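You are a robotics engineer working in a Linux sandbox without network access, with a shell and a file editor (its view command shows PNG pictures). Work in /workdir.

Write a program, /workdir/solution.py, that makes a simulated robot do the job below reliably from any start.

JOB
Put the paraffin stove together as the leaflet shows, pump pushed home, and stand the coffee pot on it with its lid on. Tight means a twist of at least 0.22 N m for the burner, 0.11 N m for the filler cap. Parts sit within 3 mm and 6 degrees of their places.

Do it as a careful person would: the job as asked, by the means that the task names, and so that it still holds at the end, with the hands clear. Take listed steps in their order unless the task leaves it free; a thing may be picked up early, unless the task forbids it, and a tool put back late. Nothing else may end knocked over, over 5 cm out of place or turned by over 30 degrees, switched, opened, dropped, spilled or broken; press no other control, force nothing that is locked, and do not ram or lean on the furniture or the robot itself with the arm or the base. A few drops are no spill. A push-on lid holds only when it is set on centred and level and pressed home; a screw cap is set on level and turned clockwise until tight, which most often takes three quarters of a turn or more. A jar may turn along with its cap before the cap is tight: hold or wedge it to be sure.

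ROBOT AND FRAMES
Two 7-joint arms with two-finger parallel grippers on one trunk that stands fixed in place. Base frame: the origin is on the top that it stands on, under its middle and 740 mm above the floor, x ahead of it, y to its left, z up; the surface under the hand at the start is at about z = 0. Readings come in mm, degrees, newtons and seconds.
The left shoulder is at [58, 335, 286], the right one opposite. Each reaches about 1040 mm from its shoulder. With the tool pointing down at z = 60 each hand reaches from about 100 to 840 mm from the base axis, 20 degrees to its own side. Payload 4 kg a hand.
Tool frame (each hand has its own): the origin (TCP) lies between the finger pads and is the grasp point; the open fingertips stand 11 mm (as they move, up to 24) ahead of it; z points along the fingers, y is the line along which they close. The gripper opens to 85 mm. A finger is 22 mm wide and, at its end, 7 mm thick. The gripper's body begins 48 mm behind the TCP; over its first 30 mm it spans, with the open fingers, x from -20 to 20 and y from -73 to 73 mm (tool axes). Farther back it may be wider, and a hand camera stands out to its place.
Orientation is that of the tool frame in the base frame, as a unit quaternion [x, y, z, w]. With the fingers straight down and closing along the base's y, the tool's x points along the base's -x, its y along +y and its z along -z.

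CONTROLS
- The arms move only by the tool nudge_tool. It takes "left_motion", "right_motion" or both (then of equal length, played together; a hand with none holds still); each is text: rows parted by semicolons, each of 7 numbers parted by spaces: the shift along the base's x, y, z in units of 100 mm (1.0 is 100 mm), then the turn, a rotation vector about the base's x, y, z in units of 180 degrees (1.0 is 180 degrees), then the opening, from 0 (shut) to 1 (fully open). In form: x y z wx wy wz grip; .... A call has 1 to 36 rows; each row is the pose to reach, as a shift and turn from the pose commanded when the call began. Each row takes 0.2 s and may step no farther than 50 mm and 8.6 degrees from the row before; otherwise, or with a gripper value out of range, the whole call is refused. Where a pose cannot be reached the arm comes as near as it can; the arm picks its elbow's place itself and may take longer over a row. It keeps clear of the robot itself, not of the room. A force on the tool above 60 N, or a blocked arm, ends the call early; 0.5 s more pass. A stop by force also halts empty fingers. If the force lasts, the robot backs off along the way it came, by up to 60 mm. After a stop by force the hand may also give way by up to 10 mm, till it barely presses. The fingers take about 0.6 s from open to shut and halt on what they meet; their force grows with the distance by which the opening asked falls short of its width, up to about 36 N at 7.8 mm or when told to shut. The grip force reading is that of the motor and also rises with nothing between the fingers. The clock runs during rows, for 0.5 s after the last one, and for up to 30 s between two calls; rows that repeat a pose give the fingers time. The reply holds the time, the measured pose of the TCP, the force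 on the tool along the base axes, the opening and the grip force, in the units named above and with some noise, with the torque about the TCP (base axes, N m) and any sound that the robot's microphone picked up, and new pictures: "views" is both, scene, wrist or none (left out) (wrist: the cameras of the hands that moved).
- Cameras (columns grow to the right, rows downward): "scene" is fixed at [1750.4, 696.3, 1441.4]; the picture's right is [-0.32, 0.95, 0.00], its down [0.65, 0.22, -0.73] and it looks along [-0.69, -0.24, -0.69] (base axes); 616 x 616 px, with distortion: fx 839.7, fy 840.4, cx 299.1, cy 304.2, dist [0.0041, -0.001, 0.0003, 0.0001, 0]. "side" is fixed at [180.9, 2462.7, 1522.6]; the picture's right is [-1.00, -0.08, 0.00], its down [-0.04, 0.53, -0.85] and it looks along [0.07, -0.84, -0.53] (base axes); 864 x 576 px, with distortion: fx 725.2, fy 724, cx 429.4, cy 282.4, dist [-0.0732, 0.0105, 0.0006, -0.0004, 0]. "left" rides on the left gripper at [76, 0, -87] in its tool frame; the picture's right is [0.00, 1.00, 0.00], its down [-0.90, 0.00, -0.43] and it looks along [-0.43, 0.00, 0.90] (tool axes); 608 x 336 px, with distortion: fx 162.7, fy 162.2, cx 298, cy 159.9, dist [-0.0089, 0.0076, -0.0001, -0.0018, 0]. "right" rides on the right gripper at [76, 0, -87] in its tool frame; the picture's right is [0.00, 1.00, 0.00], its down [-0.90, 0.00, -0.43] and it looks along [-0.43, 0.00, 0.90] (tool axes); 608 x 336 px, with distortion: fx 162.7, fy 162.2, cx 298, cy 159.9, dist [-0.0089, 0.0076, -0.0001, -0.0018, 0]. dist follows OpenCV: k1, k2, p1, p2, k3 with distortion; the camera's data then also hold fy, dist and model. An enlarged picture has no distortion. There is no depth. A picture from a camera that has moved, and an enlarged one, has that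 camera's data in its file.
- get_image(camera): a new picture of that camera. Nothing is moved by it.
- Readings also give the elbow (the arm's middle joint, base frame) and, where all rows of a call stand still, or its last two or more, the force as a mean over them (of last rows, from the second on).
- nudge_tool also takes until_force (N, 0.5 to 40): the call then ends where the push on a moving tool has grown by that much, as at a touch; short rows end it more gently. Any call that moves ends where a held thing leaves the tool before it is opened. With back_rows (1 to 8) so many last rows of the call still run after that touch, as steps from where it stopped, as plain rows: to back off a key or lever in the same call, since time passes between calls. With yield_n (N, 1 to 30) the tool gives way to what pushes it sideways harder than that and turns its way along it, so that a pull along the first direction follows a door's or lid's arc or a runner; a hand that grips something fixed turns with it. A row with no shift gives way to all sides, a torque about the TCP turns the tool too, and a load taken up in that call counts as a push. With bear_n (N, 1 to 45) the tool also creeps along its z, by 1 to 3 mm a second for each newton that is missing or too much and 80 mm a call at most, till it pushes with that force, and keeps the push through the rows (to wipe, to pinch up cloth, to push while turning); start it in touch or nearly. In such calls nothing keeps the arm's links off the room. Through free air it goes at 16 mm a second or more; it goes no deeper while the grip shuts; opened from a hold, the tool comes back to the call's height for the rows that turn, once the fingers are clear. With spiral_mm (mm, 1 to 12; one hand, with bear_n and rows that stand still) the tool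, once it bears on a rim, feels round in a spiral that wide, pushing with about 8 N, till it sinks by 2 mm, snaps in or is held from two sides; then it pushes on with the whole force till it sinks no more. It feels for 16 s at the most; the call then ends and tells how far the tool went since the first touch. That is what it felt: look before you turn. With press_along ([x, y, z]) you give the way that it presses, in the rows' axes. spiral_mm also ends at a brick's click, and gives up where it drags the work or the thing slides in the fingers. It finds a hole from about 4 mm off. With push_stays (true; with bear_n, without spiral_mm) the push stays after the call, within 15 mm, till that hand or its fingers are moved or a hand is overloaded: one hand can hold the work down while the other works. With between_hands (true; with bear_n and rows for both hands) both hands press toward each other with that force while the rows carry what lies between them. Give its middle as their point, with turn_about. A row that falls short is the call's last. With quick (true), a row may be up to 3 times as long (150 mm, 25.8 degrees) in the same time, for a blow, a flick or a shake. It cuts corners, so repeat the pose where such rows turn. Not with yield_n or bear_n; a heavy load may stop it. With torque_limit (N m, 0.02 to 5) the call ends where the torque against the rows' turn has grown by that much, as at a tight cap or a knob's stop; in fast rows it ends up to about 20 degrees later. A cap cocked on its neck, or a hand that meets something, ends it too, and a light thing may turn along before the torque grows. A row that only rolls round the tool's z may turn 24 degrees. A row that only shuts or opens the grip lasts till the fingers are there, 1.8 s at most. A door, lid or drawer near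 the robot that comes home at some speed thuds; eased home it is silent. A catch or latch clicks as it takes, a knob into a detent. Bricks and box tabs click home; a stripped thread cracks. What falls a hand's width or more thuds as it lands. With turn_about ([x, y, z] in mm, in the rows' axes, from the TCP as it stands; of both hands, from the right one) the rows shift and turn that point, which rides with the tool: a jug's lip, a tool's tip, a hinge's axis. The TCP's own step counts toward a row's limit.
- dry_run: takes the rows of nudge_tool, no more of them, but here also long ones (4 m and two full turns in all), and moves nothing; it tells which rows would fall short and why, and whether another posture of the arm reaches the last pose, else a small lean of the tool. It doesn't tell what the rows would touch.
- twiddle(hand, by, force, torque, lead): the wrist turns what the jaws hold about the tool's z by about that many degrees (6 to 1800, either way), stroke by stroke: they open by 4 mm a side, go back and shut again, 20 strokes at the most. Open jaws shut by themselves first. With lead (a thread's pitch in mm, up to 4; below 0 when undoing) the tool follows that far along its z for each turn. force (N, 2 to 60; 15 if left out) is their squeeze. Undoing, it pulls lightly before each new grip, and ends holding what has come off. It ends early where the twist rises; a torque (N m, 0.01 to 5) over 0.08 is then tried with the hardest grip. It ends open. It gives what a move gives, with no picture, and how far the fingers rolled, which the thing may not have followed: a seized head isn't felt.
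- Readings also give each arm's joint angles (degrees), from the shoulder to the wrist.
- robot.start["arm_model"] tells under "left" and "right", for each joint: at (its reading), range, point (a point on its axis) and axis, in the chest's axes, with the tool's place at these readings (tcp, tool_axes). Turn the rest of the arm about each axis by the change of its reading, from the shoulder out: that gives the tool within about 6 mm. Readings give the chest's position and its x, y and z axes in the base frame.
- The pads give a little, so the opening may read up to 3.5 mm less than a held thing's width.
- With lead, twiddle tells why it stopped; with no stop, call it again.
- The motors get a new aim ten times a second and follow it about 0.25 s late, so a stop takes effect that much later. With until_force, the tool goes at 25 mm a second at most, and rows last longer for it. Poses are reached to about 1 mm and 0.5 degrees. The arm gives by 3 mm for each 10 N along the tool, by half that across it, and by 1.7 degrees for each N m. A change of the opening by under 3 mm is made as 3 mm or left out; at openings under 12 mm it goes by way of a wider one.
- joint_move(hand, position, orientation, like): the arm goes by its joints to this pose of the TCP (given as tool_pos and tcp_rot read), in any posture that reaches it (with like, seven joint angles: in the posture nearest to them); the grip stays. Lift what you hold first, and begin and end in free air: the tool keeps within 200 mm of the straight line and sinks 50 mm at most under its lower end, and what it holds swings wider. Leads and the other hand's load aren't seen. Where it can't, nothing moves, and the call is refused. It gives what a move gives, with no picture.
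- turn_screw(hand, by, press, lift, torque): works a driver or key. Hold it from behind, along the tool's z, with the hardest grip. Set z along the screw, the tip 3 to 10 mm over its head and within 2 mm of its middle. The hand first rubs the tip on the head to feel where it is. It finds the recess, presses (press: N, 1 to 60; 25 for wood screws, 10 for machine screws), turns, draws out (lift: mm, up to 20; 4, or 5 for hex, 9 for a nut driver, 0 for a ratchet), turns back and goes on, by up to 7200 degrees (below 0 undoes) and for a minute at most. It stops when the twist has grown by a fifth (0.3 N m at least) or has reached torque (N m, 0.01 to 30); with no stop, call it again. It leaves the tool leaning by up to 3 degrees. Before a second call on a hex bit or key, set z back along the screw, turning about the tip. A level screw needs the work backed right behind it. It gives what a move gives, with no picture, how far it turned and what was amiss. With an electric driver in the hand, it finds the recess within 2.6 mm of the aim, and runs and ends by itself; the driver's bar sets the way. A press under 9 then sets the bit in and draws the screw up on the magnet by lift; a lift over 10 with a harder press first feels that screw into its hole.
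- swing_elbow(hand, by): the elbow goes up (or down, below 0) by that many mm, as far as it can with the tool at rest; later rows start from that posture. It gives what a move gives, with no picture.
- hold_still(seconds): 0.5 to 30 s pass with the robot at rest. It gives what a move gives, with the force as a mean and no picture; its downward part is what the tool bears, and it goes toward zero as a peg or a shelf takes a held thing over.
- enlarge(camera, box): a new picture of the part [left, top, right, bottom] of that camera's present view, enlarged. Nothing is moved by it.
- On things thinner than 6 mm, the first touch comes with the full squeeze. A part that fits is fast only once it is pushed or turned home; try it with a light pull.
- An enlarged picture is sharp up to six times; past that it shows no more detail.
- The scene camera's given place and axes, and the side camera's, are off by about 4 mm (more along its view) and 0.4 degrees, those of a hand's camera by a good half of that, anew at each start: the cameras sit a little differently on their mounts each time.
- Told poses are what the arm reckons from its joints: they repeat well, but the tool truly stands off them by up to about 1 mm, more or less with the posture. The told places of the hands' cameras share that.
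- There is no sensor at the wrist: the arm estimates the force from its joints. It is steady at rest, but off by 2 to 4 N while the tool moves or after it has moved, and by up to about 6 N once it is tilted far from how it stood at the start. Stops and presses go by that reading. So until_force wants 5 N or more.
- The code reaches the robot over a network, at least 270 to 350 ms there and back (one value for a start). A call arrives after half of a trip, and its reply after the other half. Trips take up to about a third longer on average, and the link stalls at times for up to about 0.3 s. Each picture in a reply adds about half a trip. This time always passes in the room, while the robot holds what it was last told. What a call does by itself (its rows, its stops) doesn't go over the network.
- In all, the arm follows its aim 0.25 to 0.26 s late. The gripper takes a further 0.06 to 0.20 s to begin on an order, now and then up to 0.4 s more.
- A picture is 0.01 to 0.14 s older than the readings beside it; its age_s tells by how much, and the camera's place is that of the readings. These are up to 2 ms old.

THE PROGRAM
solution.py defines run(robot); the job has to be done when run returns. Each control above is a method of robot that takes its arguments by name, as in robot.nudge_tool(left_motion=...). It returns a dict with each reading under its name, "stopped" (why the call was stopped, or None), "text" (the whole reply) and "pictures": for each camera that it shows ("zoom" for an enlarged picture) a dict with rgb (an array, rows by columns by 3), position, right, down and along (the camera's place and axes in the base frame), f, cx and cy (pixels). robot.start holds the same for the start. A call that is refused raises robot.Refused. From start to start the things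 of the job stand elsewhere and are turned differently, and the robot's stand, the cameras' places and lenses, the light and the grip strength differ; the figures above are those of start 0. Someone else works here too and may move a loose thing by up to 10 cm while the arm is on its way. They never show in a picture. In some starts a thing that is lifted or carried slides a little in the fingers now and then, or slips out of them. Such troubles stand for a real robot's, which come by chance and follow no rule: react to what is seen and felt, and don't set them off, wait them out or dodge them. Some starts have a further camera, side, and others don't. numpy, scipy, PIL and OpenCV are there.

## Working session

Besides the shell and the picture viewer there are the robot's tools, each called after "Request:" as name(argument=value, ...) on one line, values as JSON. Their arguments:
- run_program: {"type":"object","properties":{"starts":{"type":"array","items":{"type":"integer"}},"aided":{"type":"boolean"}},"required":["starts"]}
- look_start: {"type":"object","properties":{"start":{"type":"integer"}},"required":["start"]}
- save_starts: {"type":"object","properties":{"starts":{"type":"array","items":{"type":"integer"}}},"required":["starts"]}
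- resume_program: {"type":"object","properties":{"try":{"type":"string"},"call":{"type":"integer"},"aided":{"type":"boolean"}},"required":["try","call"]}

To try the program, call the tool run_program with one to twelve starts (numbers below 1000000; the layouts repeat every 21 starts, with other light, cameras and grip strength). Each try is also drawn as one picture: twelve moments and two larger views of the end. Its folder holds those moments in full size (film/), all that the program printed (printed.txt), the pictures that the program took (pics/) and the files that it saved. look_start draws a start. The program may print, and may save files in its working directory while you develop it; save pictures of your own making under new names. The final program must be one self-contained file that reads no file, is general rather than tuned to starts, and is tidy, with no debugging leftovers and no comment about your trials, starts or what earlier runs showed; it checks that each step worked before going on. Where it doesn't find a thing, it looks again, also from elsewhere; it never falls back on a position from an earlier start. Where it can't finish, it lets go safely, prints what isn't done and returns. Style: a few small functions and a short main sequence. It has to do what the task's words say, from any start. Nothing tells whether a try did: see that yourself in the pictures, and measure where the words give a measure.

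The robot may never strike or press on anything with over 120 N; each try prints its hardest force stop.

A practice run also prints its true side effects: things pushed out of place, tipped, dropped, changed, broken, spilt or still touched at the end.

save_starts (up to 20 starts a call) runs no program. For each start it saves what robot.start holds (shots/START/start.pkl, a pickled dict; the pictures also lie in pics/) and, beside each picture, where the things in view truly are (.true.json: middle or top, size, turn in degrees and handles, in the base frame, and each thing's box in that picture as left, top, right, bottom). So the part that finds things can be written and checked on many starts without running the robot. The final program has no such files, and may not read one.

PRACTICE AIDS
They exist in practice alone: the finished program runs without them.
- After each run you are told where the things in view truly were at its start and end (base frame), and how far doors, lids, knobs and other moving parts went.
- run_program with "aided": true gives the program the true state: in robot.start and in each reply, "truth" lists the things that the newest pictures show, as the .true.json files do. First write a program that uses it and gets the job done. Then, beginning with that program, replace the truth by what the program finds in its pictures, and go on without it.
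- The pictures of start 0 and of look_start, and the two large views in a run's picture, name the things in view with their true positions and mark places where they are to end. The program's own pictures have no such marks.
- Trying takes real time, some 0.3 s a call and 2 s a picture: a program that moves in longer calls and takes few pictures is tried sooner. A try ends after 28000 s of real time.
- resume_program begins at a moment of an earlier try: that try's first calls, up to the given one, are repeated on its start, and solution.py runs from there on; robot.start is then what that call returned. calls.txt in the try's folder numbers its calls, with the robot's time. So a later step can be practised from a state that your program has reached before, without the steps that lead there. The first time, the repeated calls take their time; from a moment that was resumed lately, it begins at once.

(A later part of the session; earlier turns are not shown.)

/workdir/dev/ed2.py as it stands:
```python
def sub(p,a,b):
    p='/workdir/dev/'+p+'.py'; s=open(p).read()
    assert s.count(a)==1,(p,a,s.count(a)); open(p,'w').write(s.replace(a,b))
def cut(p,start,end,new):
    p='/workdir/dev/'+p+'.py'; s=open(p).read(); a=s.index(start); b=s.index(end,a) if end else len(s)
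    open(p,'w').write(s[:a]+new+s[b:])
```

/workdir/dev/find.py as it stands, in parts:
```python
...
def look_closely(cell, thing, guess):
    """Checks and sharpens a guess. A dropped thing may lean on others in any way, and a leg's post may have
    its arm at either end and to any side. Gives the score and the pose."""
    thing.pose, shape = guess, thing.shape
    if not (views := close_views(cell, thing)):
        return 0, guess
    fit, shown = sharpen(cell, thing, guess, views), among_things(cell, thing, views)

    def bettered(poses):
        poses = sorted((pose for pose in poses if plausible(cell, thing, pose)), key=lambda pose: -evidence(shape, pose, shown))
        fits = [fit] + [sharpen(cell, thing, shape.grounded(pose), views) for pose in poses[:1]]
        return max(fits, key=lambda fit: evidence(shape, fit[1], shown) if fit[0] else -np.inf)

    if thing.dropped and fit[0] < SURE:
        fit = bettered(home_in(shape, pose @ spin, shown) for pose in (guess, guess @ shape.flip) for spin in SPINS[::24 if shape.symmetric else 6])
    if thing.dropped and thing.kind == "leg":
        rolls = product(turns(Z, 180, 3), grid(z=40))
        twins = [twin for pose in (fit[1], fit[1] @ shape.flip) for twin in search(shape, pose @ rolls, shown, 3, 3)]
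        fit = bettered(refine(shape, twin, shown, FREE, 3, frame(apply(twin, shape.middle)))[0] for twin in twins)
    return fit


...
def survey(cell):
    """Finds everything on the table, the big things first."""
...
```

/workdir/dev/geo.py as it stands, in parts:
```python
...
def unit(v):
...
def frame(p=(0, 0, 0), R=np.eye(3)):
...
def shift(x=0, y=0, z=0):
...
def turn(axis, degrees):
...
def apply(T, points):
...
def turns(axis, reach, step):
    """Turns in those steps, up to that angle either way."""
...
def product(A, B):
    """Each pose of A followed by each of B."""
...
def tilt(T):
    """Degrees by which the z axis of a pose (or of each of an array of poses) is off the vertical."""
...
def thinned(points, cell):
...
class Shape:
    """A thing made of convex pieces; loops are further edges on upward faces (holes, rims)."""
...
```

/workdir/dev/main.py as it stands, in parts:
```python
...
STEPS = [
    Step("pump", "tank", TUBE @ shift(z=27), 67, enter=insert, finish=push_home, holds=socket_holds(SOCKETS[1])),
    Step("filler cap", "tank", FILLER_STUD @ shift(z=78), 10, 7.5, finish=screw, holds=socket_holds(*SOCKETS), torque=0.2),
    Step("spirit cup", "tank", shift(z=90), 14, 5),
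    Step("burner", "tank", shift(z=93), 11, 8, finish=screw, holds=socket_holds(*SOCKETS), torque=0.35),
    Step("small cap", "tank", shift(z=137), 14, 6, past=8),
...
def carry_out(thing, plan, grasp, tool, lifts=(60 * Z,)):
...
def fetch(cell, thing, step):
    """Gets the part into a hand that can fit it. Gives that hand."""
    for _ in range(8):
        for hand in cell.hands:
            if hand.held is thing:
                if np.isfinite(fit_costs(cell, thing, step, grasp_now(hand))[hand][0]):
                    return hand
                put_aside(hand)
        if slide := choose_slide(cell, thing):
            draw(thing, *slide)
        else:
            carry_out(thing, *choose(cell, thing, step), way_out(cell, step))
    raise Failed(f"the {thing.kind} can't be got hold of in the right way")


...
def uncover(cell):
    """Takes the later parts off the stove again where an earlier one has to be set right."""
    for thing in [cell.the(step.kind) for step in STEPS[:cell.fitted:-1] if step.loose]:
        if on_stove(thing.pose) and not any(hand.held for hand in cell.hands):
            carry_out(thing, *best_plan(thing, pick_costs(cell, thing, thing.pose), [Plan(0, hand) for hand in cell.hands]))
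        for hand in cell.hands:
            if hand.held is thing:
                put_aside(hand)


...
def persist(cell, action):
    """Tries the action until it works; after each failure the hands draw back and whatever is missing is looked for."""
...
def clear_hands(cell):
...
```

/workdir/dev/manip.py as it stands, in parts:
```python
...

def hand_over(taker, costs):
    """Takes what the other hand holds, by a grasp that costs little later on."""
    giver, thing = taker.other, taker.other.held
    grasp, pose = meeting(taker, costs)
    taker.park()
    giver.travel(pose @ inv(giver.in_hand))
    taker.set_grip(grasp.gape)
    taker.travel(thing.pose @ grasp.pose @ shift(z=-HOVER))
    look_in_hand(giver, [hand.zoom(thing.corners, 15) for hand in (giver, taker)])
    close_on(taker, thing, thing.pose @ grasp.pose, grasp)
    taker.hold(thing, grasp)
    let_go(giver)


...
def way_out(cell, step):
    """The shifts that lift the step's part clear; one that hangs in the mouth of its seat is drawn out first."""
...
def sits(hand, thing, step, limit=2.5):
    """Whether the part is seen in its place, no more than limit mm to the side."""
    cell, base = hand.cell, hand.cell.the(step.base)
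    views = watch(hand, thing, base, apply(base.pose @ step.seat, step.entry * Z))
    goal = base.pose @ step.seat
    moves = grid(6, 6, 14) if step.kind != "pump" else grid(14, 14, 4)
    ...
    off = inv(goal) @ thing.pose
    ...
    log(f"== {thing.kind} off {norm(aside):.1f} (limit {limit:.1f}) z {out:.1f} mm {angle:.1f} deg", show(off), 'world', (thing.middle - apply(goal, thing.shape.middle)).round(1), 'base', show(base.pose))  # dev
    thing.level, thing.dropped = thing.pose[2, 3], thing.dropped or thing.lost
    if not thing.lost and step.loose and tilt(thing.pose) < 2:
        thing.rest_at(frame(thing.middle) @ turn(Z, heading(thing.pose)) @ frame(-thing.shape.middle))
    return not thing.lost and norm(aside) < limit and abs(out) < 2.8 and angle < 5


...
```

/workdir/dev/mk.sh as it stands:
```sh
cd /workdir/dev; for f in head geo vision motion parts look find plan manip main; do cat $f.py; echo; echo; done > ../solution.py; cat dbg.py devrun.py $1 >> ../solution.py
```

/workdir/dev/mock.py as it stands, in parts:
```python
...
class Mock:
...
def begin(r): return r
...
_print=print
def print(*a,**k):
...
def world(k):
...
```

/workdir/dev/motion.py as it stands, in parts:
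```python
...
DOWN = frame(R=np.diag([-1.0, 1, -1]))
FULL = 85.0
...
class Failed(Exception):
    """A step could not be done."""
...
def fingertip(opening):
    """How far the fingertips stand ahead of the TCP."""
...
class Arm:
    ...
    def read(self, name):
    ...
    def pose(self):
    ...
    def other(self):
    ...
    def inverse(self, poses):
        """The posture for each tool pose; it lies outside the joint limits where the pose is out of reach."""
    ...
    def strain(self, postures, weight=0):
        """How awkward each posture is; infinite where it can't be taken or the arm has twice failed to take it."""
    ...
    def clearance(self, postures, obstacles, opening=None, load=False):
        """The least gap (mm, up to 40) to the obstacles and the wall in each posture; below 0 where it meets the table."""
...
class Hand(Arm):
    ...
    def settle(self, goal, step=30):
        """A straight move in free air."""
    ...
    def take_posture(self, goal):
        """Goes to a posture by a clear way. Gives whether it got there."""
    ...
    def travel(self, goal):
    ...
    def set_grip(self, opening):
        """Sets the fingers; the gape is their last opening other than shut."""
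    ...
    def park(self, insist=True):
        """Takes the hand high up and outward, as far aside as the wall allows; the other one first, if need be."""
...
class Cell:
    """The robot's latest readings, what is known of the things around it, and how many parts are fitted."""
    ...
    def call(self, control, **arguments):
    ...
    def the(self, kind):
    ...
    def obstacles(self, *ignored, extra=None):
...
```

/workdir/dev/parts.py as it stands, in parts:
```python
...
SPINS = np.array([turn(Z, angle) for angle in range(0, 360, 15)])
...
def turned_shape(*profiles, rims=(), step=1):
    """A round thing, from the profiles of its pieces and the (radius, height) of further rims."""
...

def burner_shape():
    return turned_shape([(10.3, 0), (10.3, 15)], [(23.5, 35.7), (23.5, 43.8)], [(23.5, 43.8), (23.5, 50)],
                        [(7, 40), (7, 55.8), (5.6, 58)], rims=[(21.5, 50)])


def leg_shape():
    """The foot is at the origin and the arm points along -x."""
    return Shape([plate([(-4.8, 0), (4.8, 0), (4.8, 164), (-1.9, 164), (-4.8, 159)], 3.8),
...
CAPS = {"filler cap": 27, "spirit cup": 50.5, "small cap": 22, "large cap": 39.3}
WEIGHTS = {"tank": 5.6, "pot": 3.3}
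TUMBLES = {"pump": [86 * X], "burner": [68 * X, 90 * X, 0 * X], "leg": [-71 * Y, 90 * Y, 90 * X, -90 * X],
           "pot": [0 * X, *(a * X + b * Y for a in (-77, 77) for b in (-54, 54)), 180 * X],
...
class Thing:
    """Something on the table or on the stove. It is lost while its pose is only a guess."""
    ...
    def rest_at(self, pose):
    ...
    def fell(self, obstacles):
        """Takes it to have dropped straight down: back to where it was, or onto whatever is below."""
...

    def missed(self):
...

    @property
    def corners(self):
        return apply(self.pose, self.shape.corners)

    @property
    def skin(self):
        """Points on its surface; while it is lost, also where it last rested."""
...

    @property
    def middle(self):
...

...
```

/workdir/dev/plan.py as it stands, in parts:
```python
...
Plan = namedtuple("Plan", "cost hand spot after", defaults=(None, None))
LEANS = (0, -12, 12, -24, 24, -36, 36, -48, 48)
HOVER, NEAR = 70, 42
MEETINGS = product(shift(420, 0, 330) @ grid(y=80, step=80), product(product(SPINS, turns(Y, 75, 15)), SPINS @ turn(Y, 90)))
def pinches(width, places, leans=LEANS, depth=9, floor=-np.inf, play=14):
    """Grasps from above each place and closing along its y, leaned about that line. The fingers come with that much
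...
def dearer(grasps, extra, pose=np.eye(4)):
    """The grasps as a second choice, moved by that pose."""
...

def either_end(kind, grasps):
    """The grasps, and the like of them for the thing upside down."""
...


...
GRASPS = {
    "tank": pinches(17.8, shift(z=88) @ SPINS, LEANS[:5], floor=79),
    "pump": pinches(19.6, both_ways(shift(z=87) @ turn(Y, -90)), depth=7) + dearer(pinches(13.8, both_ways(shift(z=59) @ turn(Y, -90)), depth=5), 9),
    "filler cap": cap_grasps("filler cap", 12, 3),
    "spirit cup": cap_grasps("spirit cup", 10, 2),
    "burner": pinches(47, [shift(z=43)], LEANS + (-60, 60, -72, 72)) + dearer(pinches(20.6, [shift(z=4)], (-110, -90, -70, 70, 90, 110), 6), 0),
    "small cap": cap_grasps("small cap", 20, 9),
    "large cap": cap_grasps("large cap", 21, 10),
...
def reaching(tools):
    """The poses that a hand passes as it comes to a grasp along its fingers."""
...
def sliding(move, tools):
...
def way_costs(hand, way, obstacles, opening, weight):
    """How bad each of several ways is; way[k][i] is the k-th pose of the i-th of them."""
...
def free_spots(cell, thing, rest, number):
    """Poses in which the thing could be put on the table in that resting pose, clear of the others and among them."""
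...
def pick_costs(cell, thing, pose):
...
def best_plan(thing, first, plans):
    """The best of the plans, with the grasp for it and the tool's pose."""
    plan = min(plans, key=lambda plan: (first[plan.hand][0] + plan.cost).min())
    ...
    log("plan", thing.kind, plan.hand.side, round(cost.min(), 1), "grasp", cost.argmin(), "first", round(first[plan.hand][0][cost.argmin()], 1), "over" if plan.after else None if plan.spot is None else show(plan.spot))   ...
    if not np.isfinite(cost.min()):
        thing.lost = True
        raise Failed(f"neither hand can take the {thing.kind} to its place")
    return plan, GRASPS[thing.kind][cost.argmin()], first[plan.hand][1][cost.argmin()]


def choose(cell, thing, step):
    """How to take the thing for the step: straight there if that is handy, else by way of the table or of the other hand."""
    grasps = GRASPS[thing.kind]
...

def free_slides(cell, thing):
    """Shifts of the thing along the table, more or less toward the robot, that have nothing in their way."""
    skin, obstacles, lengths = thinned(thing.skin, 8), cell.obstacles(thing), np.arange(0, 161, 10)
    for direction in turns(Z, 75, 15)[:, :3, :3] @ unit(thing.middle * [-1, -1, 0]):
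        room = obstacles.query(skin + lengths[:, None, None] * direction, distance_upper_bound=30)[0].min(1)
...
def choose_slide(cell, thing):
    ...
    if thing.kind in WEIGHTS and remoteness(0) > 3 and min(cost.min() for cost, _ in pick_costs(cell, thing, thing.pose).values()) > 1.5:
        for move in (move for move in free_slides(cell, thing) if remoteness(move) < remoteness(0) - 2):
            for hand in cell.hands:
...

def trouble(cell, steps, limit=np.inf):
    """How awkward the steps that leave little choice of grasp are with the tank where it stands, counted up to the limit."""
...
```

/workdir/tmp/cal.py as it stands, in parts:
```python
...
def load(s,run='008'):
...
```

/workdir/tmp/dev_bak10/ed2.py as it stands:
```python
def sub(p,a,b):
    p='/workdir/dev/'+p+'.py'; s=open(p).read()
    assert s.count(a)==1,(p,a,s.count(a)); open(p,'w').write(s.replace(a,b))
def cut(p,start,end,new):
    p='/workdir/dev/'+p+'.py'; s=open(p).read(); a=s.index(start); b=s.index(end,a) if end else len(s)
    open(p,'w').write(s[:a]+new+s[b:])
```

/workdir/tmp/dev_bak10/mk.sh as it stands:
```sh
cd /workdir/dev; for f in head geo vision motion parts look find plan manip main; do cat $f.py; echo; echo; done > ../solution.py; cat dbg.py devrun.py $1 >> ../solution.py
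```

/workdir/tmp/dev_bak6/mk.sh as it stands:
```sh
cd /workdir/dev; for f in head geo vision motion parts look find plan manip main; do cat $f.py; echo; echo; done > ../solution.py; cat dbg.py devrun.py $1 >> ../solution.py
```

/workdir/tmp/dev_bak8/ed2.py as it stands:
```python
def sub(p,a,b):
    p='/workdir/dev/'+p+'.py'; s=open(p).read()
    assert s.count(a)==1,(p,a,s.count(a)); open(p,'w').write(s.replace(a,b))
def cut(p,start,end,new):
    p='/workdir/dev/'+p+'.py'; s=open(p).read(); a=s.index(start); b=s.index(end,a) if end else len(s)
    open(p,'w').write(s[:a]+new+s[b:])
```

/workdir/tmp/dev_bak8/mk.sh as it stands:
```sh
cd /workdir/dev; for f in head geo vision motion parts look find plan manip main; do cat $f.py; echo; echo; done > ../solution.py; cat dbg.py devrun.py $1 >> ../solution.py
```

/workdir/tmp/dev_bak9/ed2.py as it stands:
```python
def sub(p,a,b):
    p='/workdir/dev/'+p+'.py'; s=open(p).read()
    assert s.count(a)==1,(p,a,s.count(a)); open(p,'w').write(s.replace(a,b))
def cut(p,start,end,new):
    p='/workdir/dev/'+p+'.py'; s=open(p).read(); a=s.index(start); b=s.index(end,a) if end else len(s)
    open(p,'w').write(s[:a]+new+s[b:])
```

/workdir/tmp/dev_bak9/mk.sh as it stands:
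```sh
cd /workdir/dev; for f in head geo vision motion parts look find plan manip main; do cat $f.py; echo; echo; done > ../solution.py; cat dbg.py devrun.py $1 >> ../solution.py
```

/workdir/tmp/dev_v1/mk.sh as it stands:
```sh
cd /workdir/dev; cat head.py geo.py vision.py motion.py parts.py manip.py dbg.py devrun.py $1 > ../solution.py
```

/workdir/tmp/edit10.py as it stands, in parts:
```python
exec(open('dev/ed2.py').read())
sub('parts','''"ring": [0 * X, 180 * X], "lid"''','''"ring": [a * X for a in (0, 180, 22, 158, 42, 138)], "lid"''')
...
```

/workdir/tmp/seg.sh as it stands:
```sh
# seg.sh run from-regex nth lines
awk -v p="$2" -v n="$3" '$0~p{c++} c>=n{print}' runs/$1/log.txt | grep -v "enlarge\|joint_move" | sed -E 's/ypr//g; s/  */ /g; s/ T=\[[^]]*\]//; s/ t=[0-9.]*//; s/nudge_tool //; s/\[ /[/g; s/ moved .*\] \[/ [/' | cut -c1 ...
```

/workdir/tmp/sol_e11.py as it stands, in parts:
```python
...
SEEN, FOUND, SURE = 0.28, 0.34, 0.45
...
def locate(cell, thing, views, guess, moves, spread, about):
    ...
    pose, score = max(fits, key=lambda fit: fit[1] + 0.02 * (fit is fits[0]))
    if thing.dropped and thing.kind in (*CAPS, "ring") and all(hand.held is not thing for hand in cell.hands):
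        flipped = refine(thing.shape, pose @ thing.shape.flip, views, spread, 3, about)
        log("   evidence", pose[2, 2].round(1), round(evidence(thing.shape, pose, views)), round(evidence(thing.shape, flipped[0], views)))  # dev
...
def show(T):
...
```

```bash
cd /workdir; cat > tmp/edit11.py <<'E'
exec(open('dev/ed2.py').read())
sub('parts','''def burner_shape():
    return turned_shape([(10.3, 0), (10.3, 15)], [(23.5, 35.7), (23.5, 43.8)], [(23.5, 43.8), (23.5, 50)],
                        [(7, 40), (7, 55.8), (5.6, 58)], rims=[(21.5, 50)])
''','''def burner_shape():
    """Its head looks much the same either way up."""
    shape = turned_shape([(10.3, 0), (10.3, 15)], [(23.5, 35.7), (23.5, 43.8)], [(23.5, 43.8), (23.5, 50)],
                         [(7, 40), (7, 55.8), (5.6, 58)], rims=[(21.5, 50)])
    shape.flip = shift(z=35.7 + 50) @ turn(X, 180)
    return shape
''')
sub('parts','''"burner": [68 * X, 90 * X, 0 * X],''','''"burner": [a * X for a in (68, 90, 0, 156, 180)],''')
sub('look','''    if thing.dropped and thing.kind in (*CAPS, "ring") and all(hand.held is not thing for hand in cell.hands):
''','''    two_faced = thing.kind == "burner" or (thing.dropped and thing.kind in (*CAPS, "ring"))
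    if two_faced and all(hand.held is not thing for hand in cell.hands):
''')
sub('find','''    if thing.dropped and fit[0] < SURE:
''','''    if (thing.dropped or tilt(guess) > 5) and fit[0] < SURE:
''')
sub('find','''A dropped thing may lean on others in any way, and''','''A fallen thing may lean on others in any way, and''')
sub('manip','''    thing.level, thing.dropped = thing.pose[2, 3], thing.dropped or thing.lost
''','''    in_place = not thing.lost and norm(aside) < limit and abs(out) < 2.8 and angle < 5
    thing.level, thing.dropped = thing.pose[2, 3], thing.lost or (thing.dropped and not in_place)
''')
sub('manip','''    return not thing.lost and norm(aside) < limit and abs(out) < 2.8 and angle < 5
''','''    return in_place
''')
sub('plan','''    "burner": pinches(47, [shift(z=43)], LEANS + (-60, 60, -72, 72)) + dearer(pinches(20.6, [shift(z=4)], (-110, -90, -70, 70, 90, 110), 6), 0),
''','''    "burner": burner_grasps(),
''')
sub('plan','''def either_end(kind, grasps):''','''def burner_grasps():
    """By the head, else by the nut."""
    nut = pinches(20.6, [shift(z=4)], (-110, -90, -70, 70, 90, 110), 6) + pinches(20.6, [shift(z=4)], (-150, 150, 180), 8)
    return pinches(47, [shift(z=43)], LEANS + (-60, 60, -72, 72)) + [g._replace(cost=min(g.cost, 15)) for g in nut]


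def either_end(kind, grasps):''')
# pushing
sub('plan','''def free_slides(cell, thing):
    """Shifts of the thing along the table, more or less toward the robot, that have nothing in their way."""''',
'''def free_slides(cell, thing, fan):
    """Shifts of the thing along the table, up to fan degrees off the way to the robot, that have nothing in their way."""''')
sub('plan','turns(Z, 75, 15)[:, :3, :3] @ unit(thing.middle * [-1, -1, 0])','turns(Z, fan, 15)[:, :3, :3] @ unit(thing.middle * [-1, -1, 0])')
sub('plan','for move in free_slides(cell, thing) if','for move in free_slides(cell, thing, 75) if')
sub('plan','''def trouble(cell, steps''','''def choose_push(cell, thing):
    """How shut fingers can push the thing to where there is more room round it: hand, tool and shift, or None."""
    options, skin, others, everything = [], thing.skin, cell.obstacles(thing), cell.obstacles()
    tips = product(SPINS, turns(Y, 36, 12)) @ DOWN @ shift(z=-fingertip(0))
    for move in (move for move in free_slides(cell, thing, 180) if norm(move) < 100 and skin[:, 2].min() < 8):
        way, room = unit(move), min(40, others.query(skin + move)[0].min())
        along, aside = (skin - thing.middle) @ way, (skin - thing.middle) @ np.cross(Z, way)
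        tools = frame(thing.middle * [1, 1, 0] + (along[np.abs(aside) < 12].min(initial=0) - 13) * way + 8 * Z) @ tips
        for hand in cell.hands:
            cost = way_costs(hand, reaching(tools), everything, 0, 0)
            if (clear := np.isfinite(cost)).any():
                cost[clear] += way_costs(hand, sliding(move + 6 * way, tools[clear]), others, 0, 0)
            options.append((cost.min() - room / 2, (hand, tools[cost.argmin()], move + 6 * way)))
    cost, push = min(options, key=lambda option: option[0], default=(np.inf, None))
    if push: log("push", round(cost, 1), push[0].side, show(push[1]), push[2].round(), len(options))  # dev
    return push if np.isfinite(cost) else None


def trouble(cell, steps''')
E
python3 tmp/edit11.py; cat > tmp/crowd2.py <<'E'
import sys
exec(open('/workdir/dev/mock.py').read().split("if __name__=='__main__'")[0])
def log(*a): _print('    ',*a) if a[0]=='push' else None
RNG=np.random.default_rng(0); world(0); cell=Cell(Mock(0))
for f in sorted(glob.glob('/workdir/tmp/crowd/*.pkl')):
    kind,P,things,cell.wall=pickle.load(open(f,'rb')); t=Thing(kind,P); cell.things=[t]
    for k,p,pieces in things:
        x=Thing(k,p); x.shape=Shape(pieces); cell.things.append(x)
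    t0=time.time(); r=choose_push(cell,t)
    _print(f[-12:],kind,apply(inv(cell.the('tank').pose),t.middle).round(),'push' if r else 'STUCK',round(time.time()-t0),flush=True)
E
OMP_NUM_THREADS=1 python3 tmp/crowd2.py
```

```text
     push -0.1 left [502.54 218.69  27.44] ypr [-30.  36. 180.] [  3. -46.   0.] 32
wd/0_0_0.pkl pump [-63.  68.  10.] push 1
     push inf left [ 362.04 -145.57   27.44] ypr [180.  36. 180.] [ 43. -17.   0.] 52
wd/0_1_0.pkl filler cap [233. 217.   9.] STUCK 1
     push -11.5 right [299.4  208.69  29.96] ypr [165.  24. 180.] [55. 66.  0.] 44
wd/0_3_1.pkl burner [ -11. -100.   20.] push 1
     push 1.6 right [279.98 165.13  29.96] ypr [-15. -24. 180.] [ 17. -43.   0.] 48
wd/0_3_2.pkl burner [ 95. -44.  20.] push 1
     push -16.0 left [540.01  12.84  27.44] ypr [ 60.  36. 180.] [ 40. -76.   0.] 64
wd/0_4_2.pkl small cap [ 37. 230.  10.] push 2
     push inf left [315.01  84.    27.44] ypr [180.  36. 180.] [-26.  38.   0.] 32
wd/0_5_1.pkl large cap [100. -30.  14.] STUCK 1
     push -11.9 right [328.33 149.15  29.96] ypr [ 90.  24. 180.] [ 60. -61.   0.] 52
d/19_0_2.pkl pump [-110.   19.   10.] push 2
     push inf left [265.64 -89.    27.44] ypr [180.  36. 180.] [ 44. -14.   0.] 50
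d/19_1_2.pkl filler cap [94. 24.  9.] STUCK 2
     push -16.9 right [537.46 -22.19  31.51] ypr [120. -12. 180.] [42. 75.  0.] 38
d/19_1_3.pkl filler cap [-84. 217.  14.] push 3
     push -14.8 left [373.21 -60.68  32.03] ypr [-105.    0.  180.] [-63. -58.   0.] 46
wd/1_0_0.pkl pump [  49. -182.   10.] push 10
     push -18.0 right [61.33 51.04 29.96] ypr [ 45.  24. 180.] [-63.  59.   0.] 88
wd/1_0_3.pkl pump [-246.  -17.   10.] push 2
     push inf left [304.69   9.43  27.44] ypr [180.  36. 180.] [46.  1.  0.] 40
wd/1_1_0.pkl filler cap [ 66. -70.  14.] STUCK 1
```

```bash
cd /workdir; cat > tmp/edit11b.py <<'E'
exec(open('dev/ed2.py').read())
cut('plan','def choose_push(cell, thing):','def trouble(cell, steps','''def pushes(cell, thing, move):
    """For each hand: how bad it is to push the thing by that shift with shut fingers, and the tool's pose behind it."""
    way, skin = unit(move), thing.skin - thing.middle
    behind = (skin @ way)[np.abs(skin @ np.cross(Z, way)) < 12].min(initial=0) - PUSH_GAP - 7
    tools = frame(thing.middle * [1, 1, 0] + behind * way + 8 * Z) @ product(SPINS, turns(Y, 36, 12)) @ DOWN @ shift(z=-fingertip(0))
    for hand in cell.hands:
        cost = way_costs(hand, reaching(tools), cell.obstacles(), 0, 0)
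        if (clear := np.isfinite(cost)).any():
            cost[clear] += way_costs(hand, sliding(move + PUSH_GAP * way, tools[clear]), cell.obstacles(thing), 0, 0)
        yield cost.min(), hand, tools[cost.argmin()]


def choose_push(cell, thing):
    """How to make room round the thing, by pushing it or a part beside it: what to push, hand, tool and shift, or None."""
    skin, options = thinned(thing.skin, 6), []
    for part in cell.things:
        if part.kind in GRASPS and part.skin[:, 2].min() < 8 and cKDTree(part.skin).query(skin)[0].min() < 25:
            others = cell.obstacles(thing, part)
            for move in (move for move in free_slides(cell, part, 180) if norm(move) < 100):
                room = others.query(skin + move)[0] if part is thing else np.minimum(others.query(skin)[0], cKDTree(part.skin + move).query(skin)[0])
                options += [(cost + part.weight - room.clip(0, 50).mean(), (part, hand, tool, move)) for cost, hand, tool in pushes(cell, part, move)]
    cost, push = min(options, key=lambda option: option[0], default=(np.inf, None))
    if push: log("push", round(cost, 1), push[0].kind, push[1].side, show(push[2]), push[3].round(), len(options))  # dev
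    return push if np.isfinite(cost) else None


''')
sub('plan','HOVER, NEAR = 70, 42','HOVER, NEAR, PUSH_GAP = 70, 42, 7')
E
python3 tmp/edit11b.py;OMP_NUM_THREADS=1 python3 tmp/crowd2.py
```

```text
     push -39.9 tank right [450.14  56.62  31.51] ypr [135. -12. 180.] [-30.  74.   0.] 78
wd/0_0_0.pkl pump [-63.  68.  10.] push 4
     push inf filler cap left [ 361.11 -145.2    27.44] ypr [180.  36. 180.] [ 37. -14.   0.] 52
wd/0_1_0.pkl filler cap [233. 217.   9.] STUCK 2
     push -42.7 tank left [412.48 268.46  29.96] ypr [ 75.  24. 180.] [-12. -79.   0.] 74
wd/0_3_1.pkl burner [ -11. -100.   20.] push 4
     push -42.9 tank right [316.11 217.3   31.51] ypr [-45. -12. 180.] [ 63. -50.   0.] 92
wd/0_3_2.pkl burner [ 95. -44.  20.] push 5
     push -44.8 small cap left [539.54  13.72  27.44] ypr [ 60.  36. 180.] [ 37. -71.   0.] 64
wd/0_4_2.pkl small cap [ 37. 230.  10.] push 2
     push -42.9 tank right [288.49 200.6   31.51] ypr [150.  12. 180.] [ 73. -32.   0.] 44
wd/0_5_1.pkl large cap [100. -30.  14.] push 2
     push -43.1 tank right [414.05 -23.49  31.51] ypr [-15.  12. 180.] [-77.  20.   0.] 96
d/19_0_2.pkl pump [-110.   19.   10.] push 7
     push -41.8 tank left [ 244.54 -111.02   31.51] ypr [ 15. -12. 180.] [42. 68.  0.] 96
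d/19_1_2.pkl filler cap [94. 24.  9.] push 7
     push -44.4 filler cap left [527.61 -15.9   32.03] ypr [-165.    0. -180.] [56. 57.  0.] 84
d/19_1_3.pkl filler cap [-84. 217.  14.] push 11
     push -47.4 spirit cup left [358.87 -94.24  32.03] ypr [ -0.   0. 180.] [ -8. -80.   0.] 94
wd/1_0_0.pkl pump [  49. -182.   10.] push 18
     push -47.1 pump right [62.06 50.36 29.96] ypr [ 45.  24. 180.] [-58.  55.   0.] 88
wd/1_0_3.pkl pump [-246.  -17.   10.] push 3
     push -43.4 tank left [391.99  49.42  31.51] ypr [ -90.   12. -180.] [-77.  20.   0.] 72
wd/1_1_0.pkl filler cap [ 66. -70.  14.] push 6
```

```bash
cd /workdir; cat > tmp/edit11c.py <<'E'
exec(open('dev/ed2.py').read())
cut('plan','def choose_push(cell, thing):','    cost, push = min(options','''def choose_push(cell, thing):
    """How to make room round the thing, by pushing it or a part beside it: what to push, hand, tool and shift, or None."""
    skin, options = thinned(thing.skin, 6), []
    now = cell.obstacles(thing).query(skin)[0].clip(0, 50).mean()
    for part in cell.things:
        if part.kind in GRASPS and thing.on_table and part.on_table and cKDTree(part.skin).query(skin)[0].min() < 25:
            others = cell.obstacles(thing, part)
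            for move in (move for move in free_slides(cell, part, 180) if norm(move) < 100):
                room = others.query(skin + move)[0] if part is thing else np.minimum(others.query(skin)[0], cKDTree(part.skin + move).query(skin)[0])
                if (gain := room.clip(0, 50).mean() - now) > 2:
                    options += [(cost + part.weight - gain, (part, hand, tool, move)) for cost, hand, tool in pushes(cell, part, move)]
''')
sub('parts','''    @property
    def tumbles(self):''','''    @property
    def on_table(self):
        return self.corners[:, 2].min() < 8

    @property
    def tumbles(self):''')
sub('manip','''def hand_over(taker, costs):''','''def push(thing, hand, tool, move):
    """Pushes the thing along the table with shut fingers; it is then to be looked for."""
    hand.other.park()
    hand.set_grip(0)
    hand.travel(tool @ shift(z=-HOVER))
    hand.settle(tool @ shift(z=-NEAR))
    if not hand.move(tool, 5, until_force=12):
        hand.move(frame(move + PUSH_GAP * unit(move)) @ tool, 4, until_force=15)
    thing.rest_at(frame(unit(move) * max(0, (hand.pose - tool)[:3, 3] @ unit(move) - PUSH_GAP)) @ thing.pose)
    thing.lost, thing.dropped = True, thing.kind not in WEIGHTS
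    hand.move(frame(-5 * unit(move)) @ hand.pose, 5)
    hand.move(hand.aim @ shift(z=-HOVER), 15)


def hand_over(taker, costs):''')
sub('main','''        else:
            carry_out(thing, *choose(cell, thing, step), way_out(cell, step))
''','''        elif choice := choose(cell, thing, step):
            carry_out(thing, *choice, way_out(cell, step))
        else:
            if shove := choose_push(cell, thing):
                push(*shove)
            thing.lost = True
            raise Failed(f"neither hand can take the {thing.kind} to its place")
''')
sub('plan','''    """The best of the plans, with the grasp for it and the tool's pose."""''','''    """The best of the plans, with the grasp for it and the tool's pose, or None."""''')
sub('plan','''    if not np.isfinite(cost.min()):
        thing.lost = True
        raise Failed(f"neither hand can take the {thing.kind} to its place")
    return plan, GRASPS[thing.kind][cost.argmin()], first[plan.hand][1][cost.argmin()]
''','''    return (plan, GRASPS[thing.kind][cost.argmin()], first[plan.hand][1][cost.argmin()]) if np.isfinite(cost.min()) else None
''')
sub('plan','''else by way of the table or of the other hand."""''','''else by way of the table or of the other hand; or None."""''')
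sub('main','''            carry_out(thing, *best_plan(thing, pick_costs(cell, thing, thing.pose), [Plan(0, hand) for hand in cell.hands]))
''','''            if not (choice := best_plan(thing, pick_costs(cell, thing, thing.pose), [Plan(0, hand) for hand in cell.hands])):
                thing.lost = True
                raise Failed(f"neither hand can take the {thing.kind} off the stove")
            carry_out(thing, *choice)
''')
E
python3 tmp/edit11c.py;OMP_NUM_THREADS=1 python3 tmp/crowd2.py | grep -c "push [0-9]"; cat dev/e12.py; sh tmp/seg.sh 033_start206 "###### burner" 1 300 | grep -B14 -A6 "no clear way" | cut -c1-150
```

```text
11
# experiment: ring set off centre, pot let fall on its side; shortened job
ST = dict(drops=2, skew=True, quiet=True)
RNG = np.random.default_rng(0)
_install, _review = install, review
def topple(hand):
    thing, cell = hand.held, hand.cell
    spots = free_spots(cell, thing, np.eye(4), 200)
    hand.other.park()
    for _ in range(300):
        spot = spots[RNG.integers(len(spots))]
        pose = shift(*spot[:2, 3], 150) @ turn(Z, RNG.uniform(0, 360)) @ turn([*RNG.normal(size=2), 0], RNG.uniform(50, 65)) @ shift(z=-40)
        q = hand.inverse((pose @ inv(hand.in_hand))[None])
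        if spot[0, 3] > 230 and hand.strain(q, 3.3)[0] < 2 and hand.clearance(q, cell.obstacles(), load=True)[0] > 30 and hand.take_posture(q[0]): break
    log('>>>> DROP', thing.kind, 'from', thing.middle.round())
    hand.held = None; hand.set_grip(min(FULL, hand.opening + 30)); cell.call('hold_still', seconds=2.5); hand.set_grip(0)
    thing.fell(cell.obstacles(thing))
    raise Failed(f'the {thing.kind} was let fall')
def install(hand, step):
    if step.kind == 'pot' and ST['drops'] and not ST['quiet']:
        ST['drops'] -= 1; topple(hand)
    if step.kind == 'ring' and ST['skew']:
        ST['skew'] = False; step = step._replace(seat=step.seat @ shift(*2.8 * unit(RNG.normal(size=2))))
    _install(hand, step)
def review(cell):
    if cell.fitted == 12: ST['quiet'] = False
    if not ST['quiet']: _review(cell)
def run(robot):
    global RNG
    robot = begin(robot); cell = Cell(robot); RNG = np.random.default_rng(int(abs(sum(robot.start['right_tool_pos'])) * 10))
    try:
        survey(cell); cell.fitted = 6
        persist(cell, assemble)
    except (Failed, Hopeless) as e:
        log('>>>> GIVE UP', e); print('give up', e)
    clear_hands(cell)
    log('cpu', round(time.process_time() - robot.t0))
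 located burner 0.70 [431.1 -25.32 0.08] [120.08 0. 0. ] [0.7 0.7 0.34 0.31]
#412 L p=[431.2, -25.9, 97.5] F=[0.6, -1.5, 0.2] w=61.1 g=0.1 
#413 {'until_force': 12} L p=[430.8, -25.5, 55.4] F=[2.4, -0.1, -0.9] w=61.1 g=0.1 
#414 L p=[431.0, -25.5, 55.6] F=[2.3, -1.2, -0.1] w=47.1 g=30.8 
#415 L p=[430.9, -25.0, 116.2] F=[-0.7, 0.6, -2.1] w=47.1 g=30.7 
 located tank 0.60 [239.92 -58.41 -0.21] [-44.56 -0. -0. ] [0.6 0.6 0.6 0.6]
 located burner 0.75 [240.16 -59.17 142.99] [-134.61 -0.2 -0.29] [0.75 0.75 0.75 0.75]
#425 L p=[240.0, -58.0, 166.1] F=[0.3, -1.0, -0.2] w=47.1 g=31.0 
 located tank 0.58 [239.99 -58.28 -0.31] [-44.56 -0. -0. ] [0.58 0.58 0.58 0.58]
 located burner 0.76 [240.24 -58.2 110.48] [-134.79 -0.07 -0.07] [0.76 0.76 0.76 0.76]
#430 L p=[240.0, -58.1, 162.3] F=[0.3, 0.8, -1.3] w=47.1 g=31.0 
#431 {'until_force': 9} L p=[239.3, -58.1, 154.3] F=[2.3, -0.5, 1.6] w=47.1 g=30.8 stopped in row 7 (left hand): the force on the tool changed by as m
 lowered 5.99
#432 R p=[308.6, -127.9, 244.4] F=[2.5, 0.0, 3.3] w=25.1 g=0.1 
!!!! FAILED the right hand found no clear way
#433 L p=[239.7, -58.3, 185.2] F=[1.1, -0.3, -2.3] w=47.1 g=30.4 
#434 R p=[343.3, -163.4, 293.8] F=[0.9, 2.4, 1.6] w=25.1 g=0.0 
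###### burner
 located tank 0.47 [238.53 -55.8 -0.56] [-44.68 -0. -0. ] [0.47 0.47 0.47 0.47]
 located burner 0.73 [239.52 -58.83 142.67] [120.26 0.02 -0.31] [0.73 0.73 0.74 0.73]
#447 L p=[239.9, -54.6, 165.8] F=[0.6, 0.5, -1.0] w=47.1 g=30.6 
```

```bash
cd /workdir; cat > dev/e13.py <<'E'
# experiment: small parts let fall into a corner beside the tank; burner stood on its head; job up to the large cap
ST = dict(done=set(), over=False)
RNG = np.random.default_rng(0)
_install, _fetch = install, fetch
def corner(hand):
    thing, cell, tank = hand.held, hand.cell, hand.cell.the('tank')
    hand.other.park()
    for i in range(600):
        a = RNG.choice([0, 60, 180, 300]) + RNG.choice([-1, 1]) * np.degrees((thing.shape.radius * .75 + 9) / 100)
        up = frame(R=hand.held.pose[:3, :3]) if thing.kind != 'burner' else turn(Y, RNG.uniform(50, 90))
        pose = tank.pose @ turn(Z, a) @ shift(84 + thing.shape.radius * .75, 0, 25 + i / 6) @ turn(Z, RNG.uniform(0, 360)) @ up @ frame(-thing.shape.middle)
        q = hand.inverse((pose @ inv(hand.in_hand))[None])
        if hand.strain(q)[0] < 2 and hand.clearance(q, cell.obstacles(), hand.opening + 8, load=True)[0] > 4 and hand.take_posture(q[0]): break
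    log('>>>> DROP', thing.kind, 'from', thing.middle.round())
    hand.held = None; hand.set_grip(min(FULL, hand.opening + 8)); cell.call('hold_still', seconds=1.5)
    thing.fell(cell.obstacles(thing))
    raise Failed(f'the {thing.kind} was let fall')
def fetch(cell, thing, step):
    if thing.kind == 'burner' and not ST['over']:
        ST['over'] = True
        plans = [Plan(pick_costs(cell, thing, spot)[hand][0], hand, spot) for spot in free_spots(cell, thing, thing.tumbles[-1], 8) for hand in cell.hands]
        if choice := best_plan(thing, pick_costs(cell, thing, thing.pose), plans):
            carry_out(thing, *choice); log('>>>> UPSIDE DOWN', thing.middle.round()); choice[0].hand.park()
            thing.rest_at(shift(30, 0) @ frame(thing.middle * [1, 1, 0])); raise thing.missed()
    return _fetch(cell, thing, step)
def install(hand, step):
    if step.kind not in ST['done'] and step.kind in ('filler cap', 'burner', 'small cap', 'large cap'):
        ST['done'].add(step.kind); corner(hand)
    if step.torque: step = step._replace(finish=None, holds=(), seat=step.seat @ shift(z=6))
    _install(hand, step)
def run(robot):
    global RNG
    robot = begin(robot); cell = Cell(robot); RNG = np.random.default_rng(int(abs(sum(robot.start['right_tool_pos'])) * 10))
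    del STEPS[6:]
    try:
        survey(cell); persist(cell, make_room); cell.fitted = 1
        persist(cell, assemble)
    except (Failed, Hopeless) as e:
        log('>>>> GIVE UP', e); print('give up', e)
    clear_hands(cell)
    log('cpu', round(time.process_time() - robot.t0))
E
sed -i 's/    del STEPS\[6:\]/    del STEPS[6:]; STEPS[:] = [s._replace(finish=None, holds=(), seat=s.seat @ shift(z=6), slack=3) if s.torque else s for s in STEPS]/; /if step.torque: step = step._replace/d' dev/e13.py
sed -i 's/seat=s.seat @ shift(z=6), slack=3)/seat=s.seat @ shift(z=6), entry=s.entry - 5, slack=3)/; s/if s.torque else s for s in STEPS\]/if s.torque else s._replace(seat=s.seat @ shift(z=6)) if "l cap" in s.kind or "e cap" in s.kind else s for s in STEPS]/' dev/e13.py
grep -n "del STEPS" dev/e13.py; sh dev/mk.sh e13.py; OMP_NUM_THREADS=1 timeout 500 python3 dev/mock.py 19
```

```text
33:    del STEPS[6:]; STEPS[:] = [s._replace(finish=None, holds=(), seat=s.seat @ shift(z=6), entry=s.entry - 5, slack=3) if s.torque else s._replace(seat=s.seat @ shift(z=6)) if "l cap" in s.kind or "e cap" in s.kind else s for s in STEPS]
19 33s 256 T7.2 |pum L2.7 |fil R3.5 |spi L0.5 |bur L7.8 |sma R1.4 |lar R0.7 |leg R4.3 |leg R1.7 |leg R0.9 |rin L0.6 |pot R0.7 |lid L0.5
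```

```bash
cd /workdir; sed -i 's/^    del STEPS\[6:\];.*/    del STEPS[6:]/' dev/e13.py; sh dev/mk.sh e13.py
```

```text
(no output)
```

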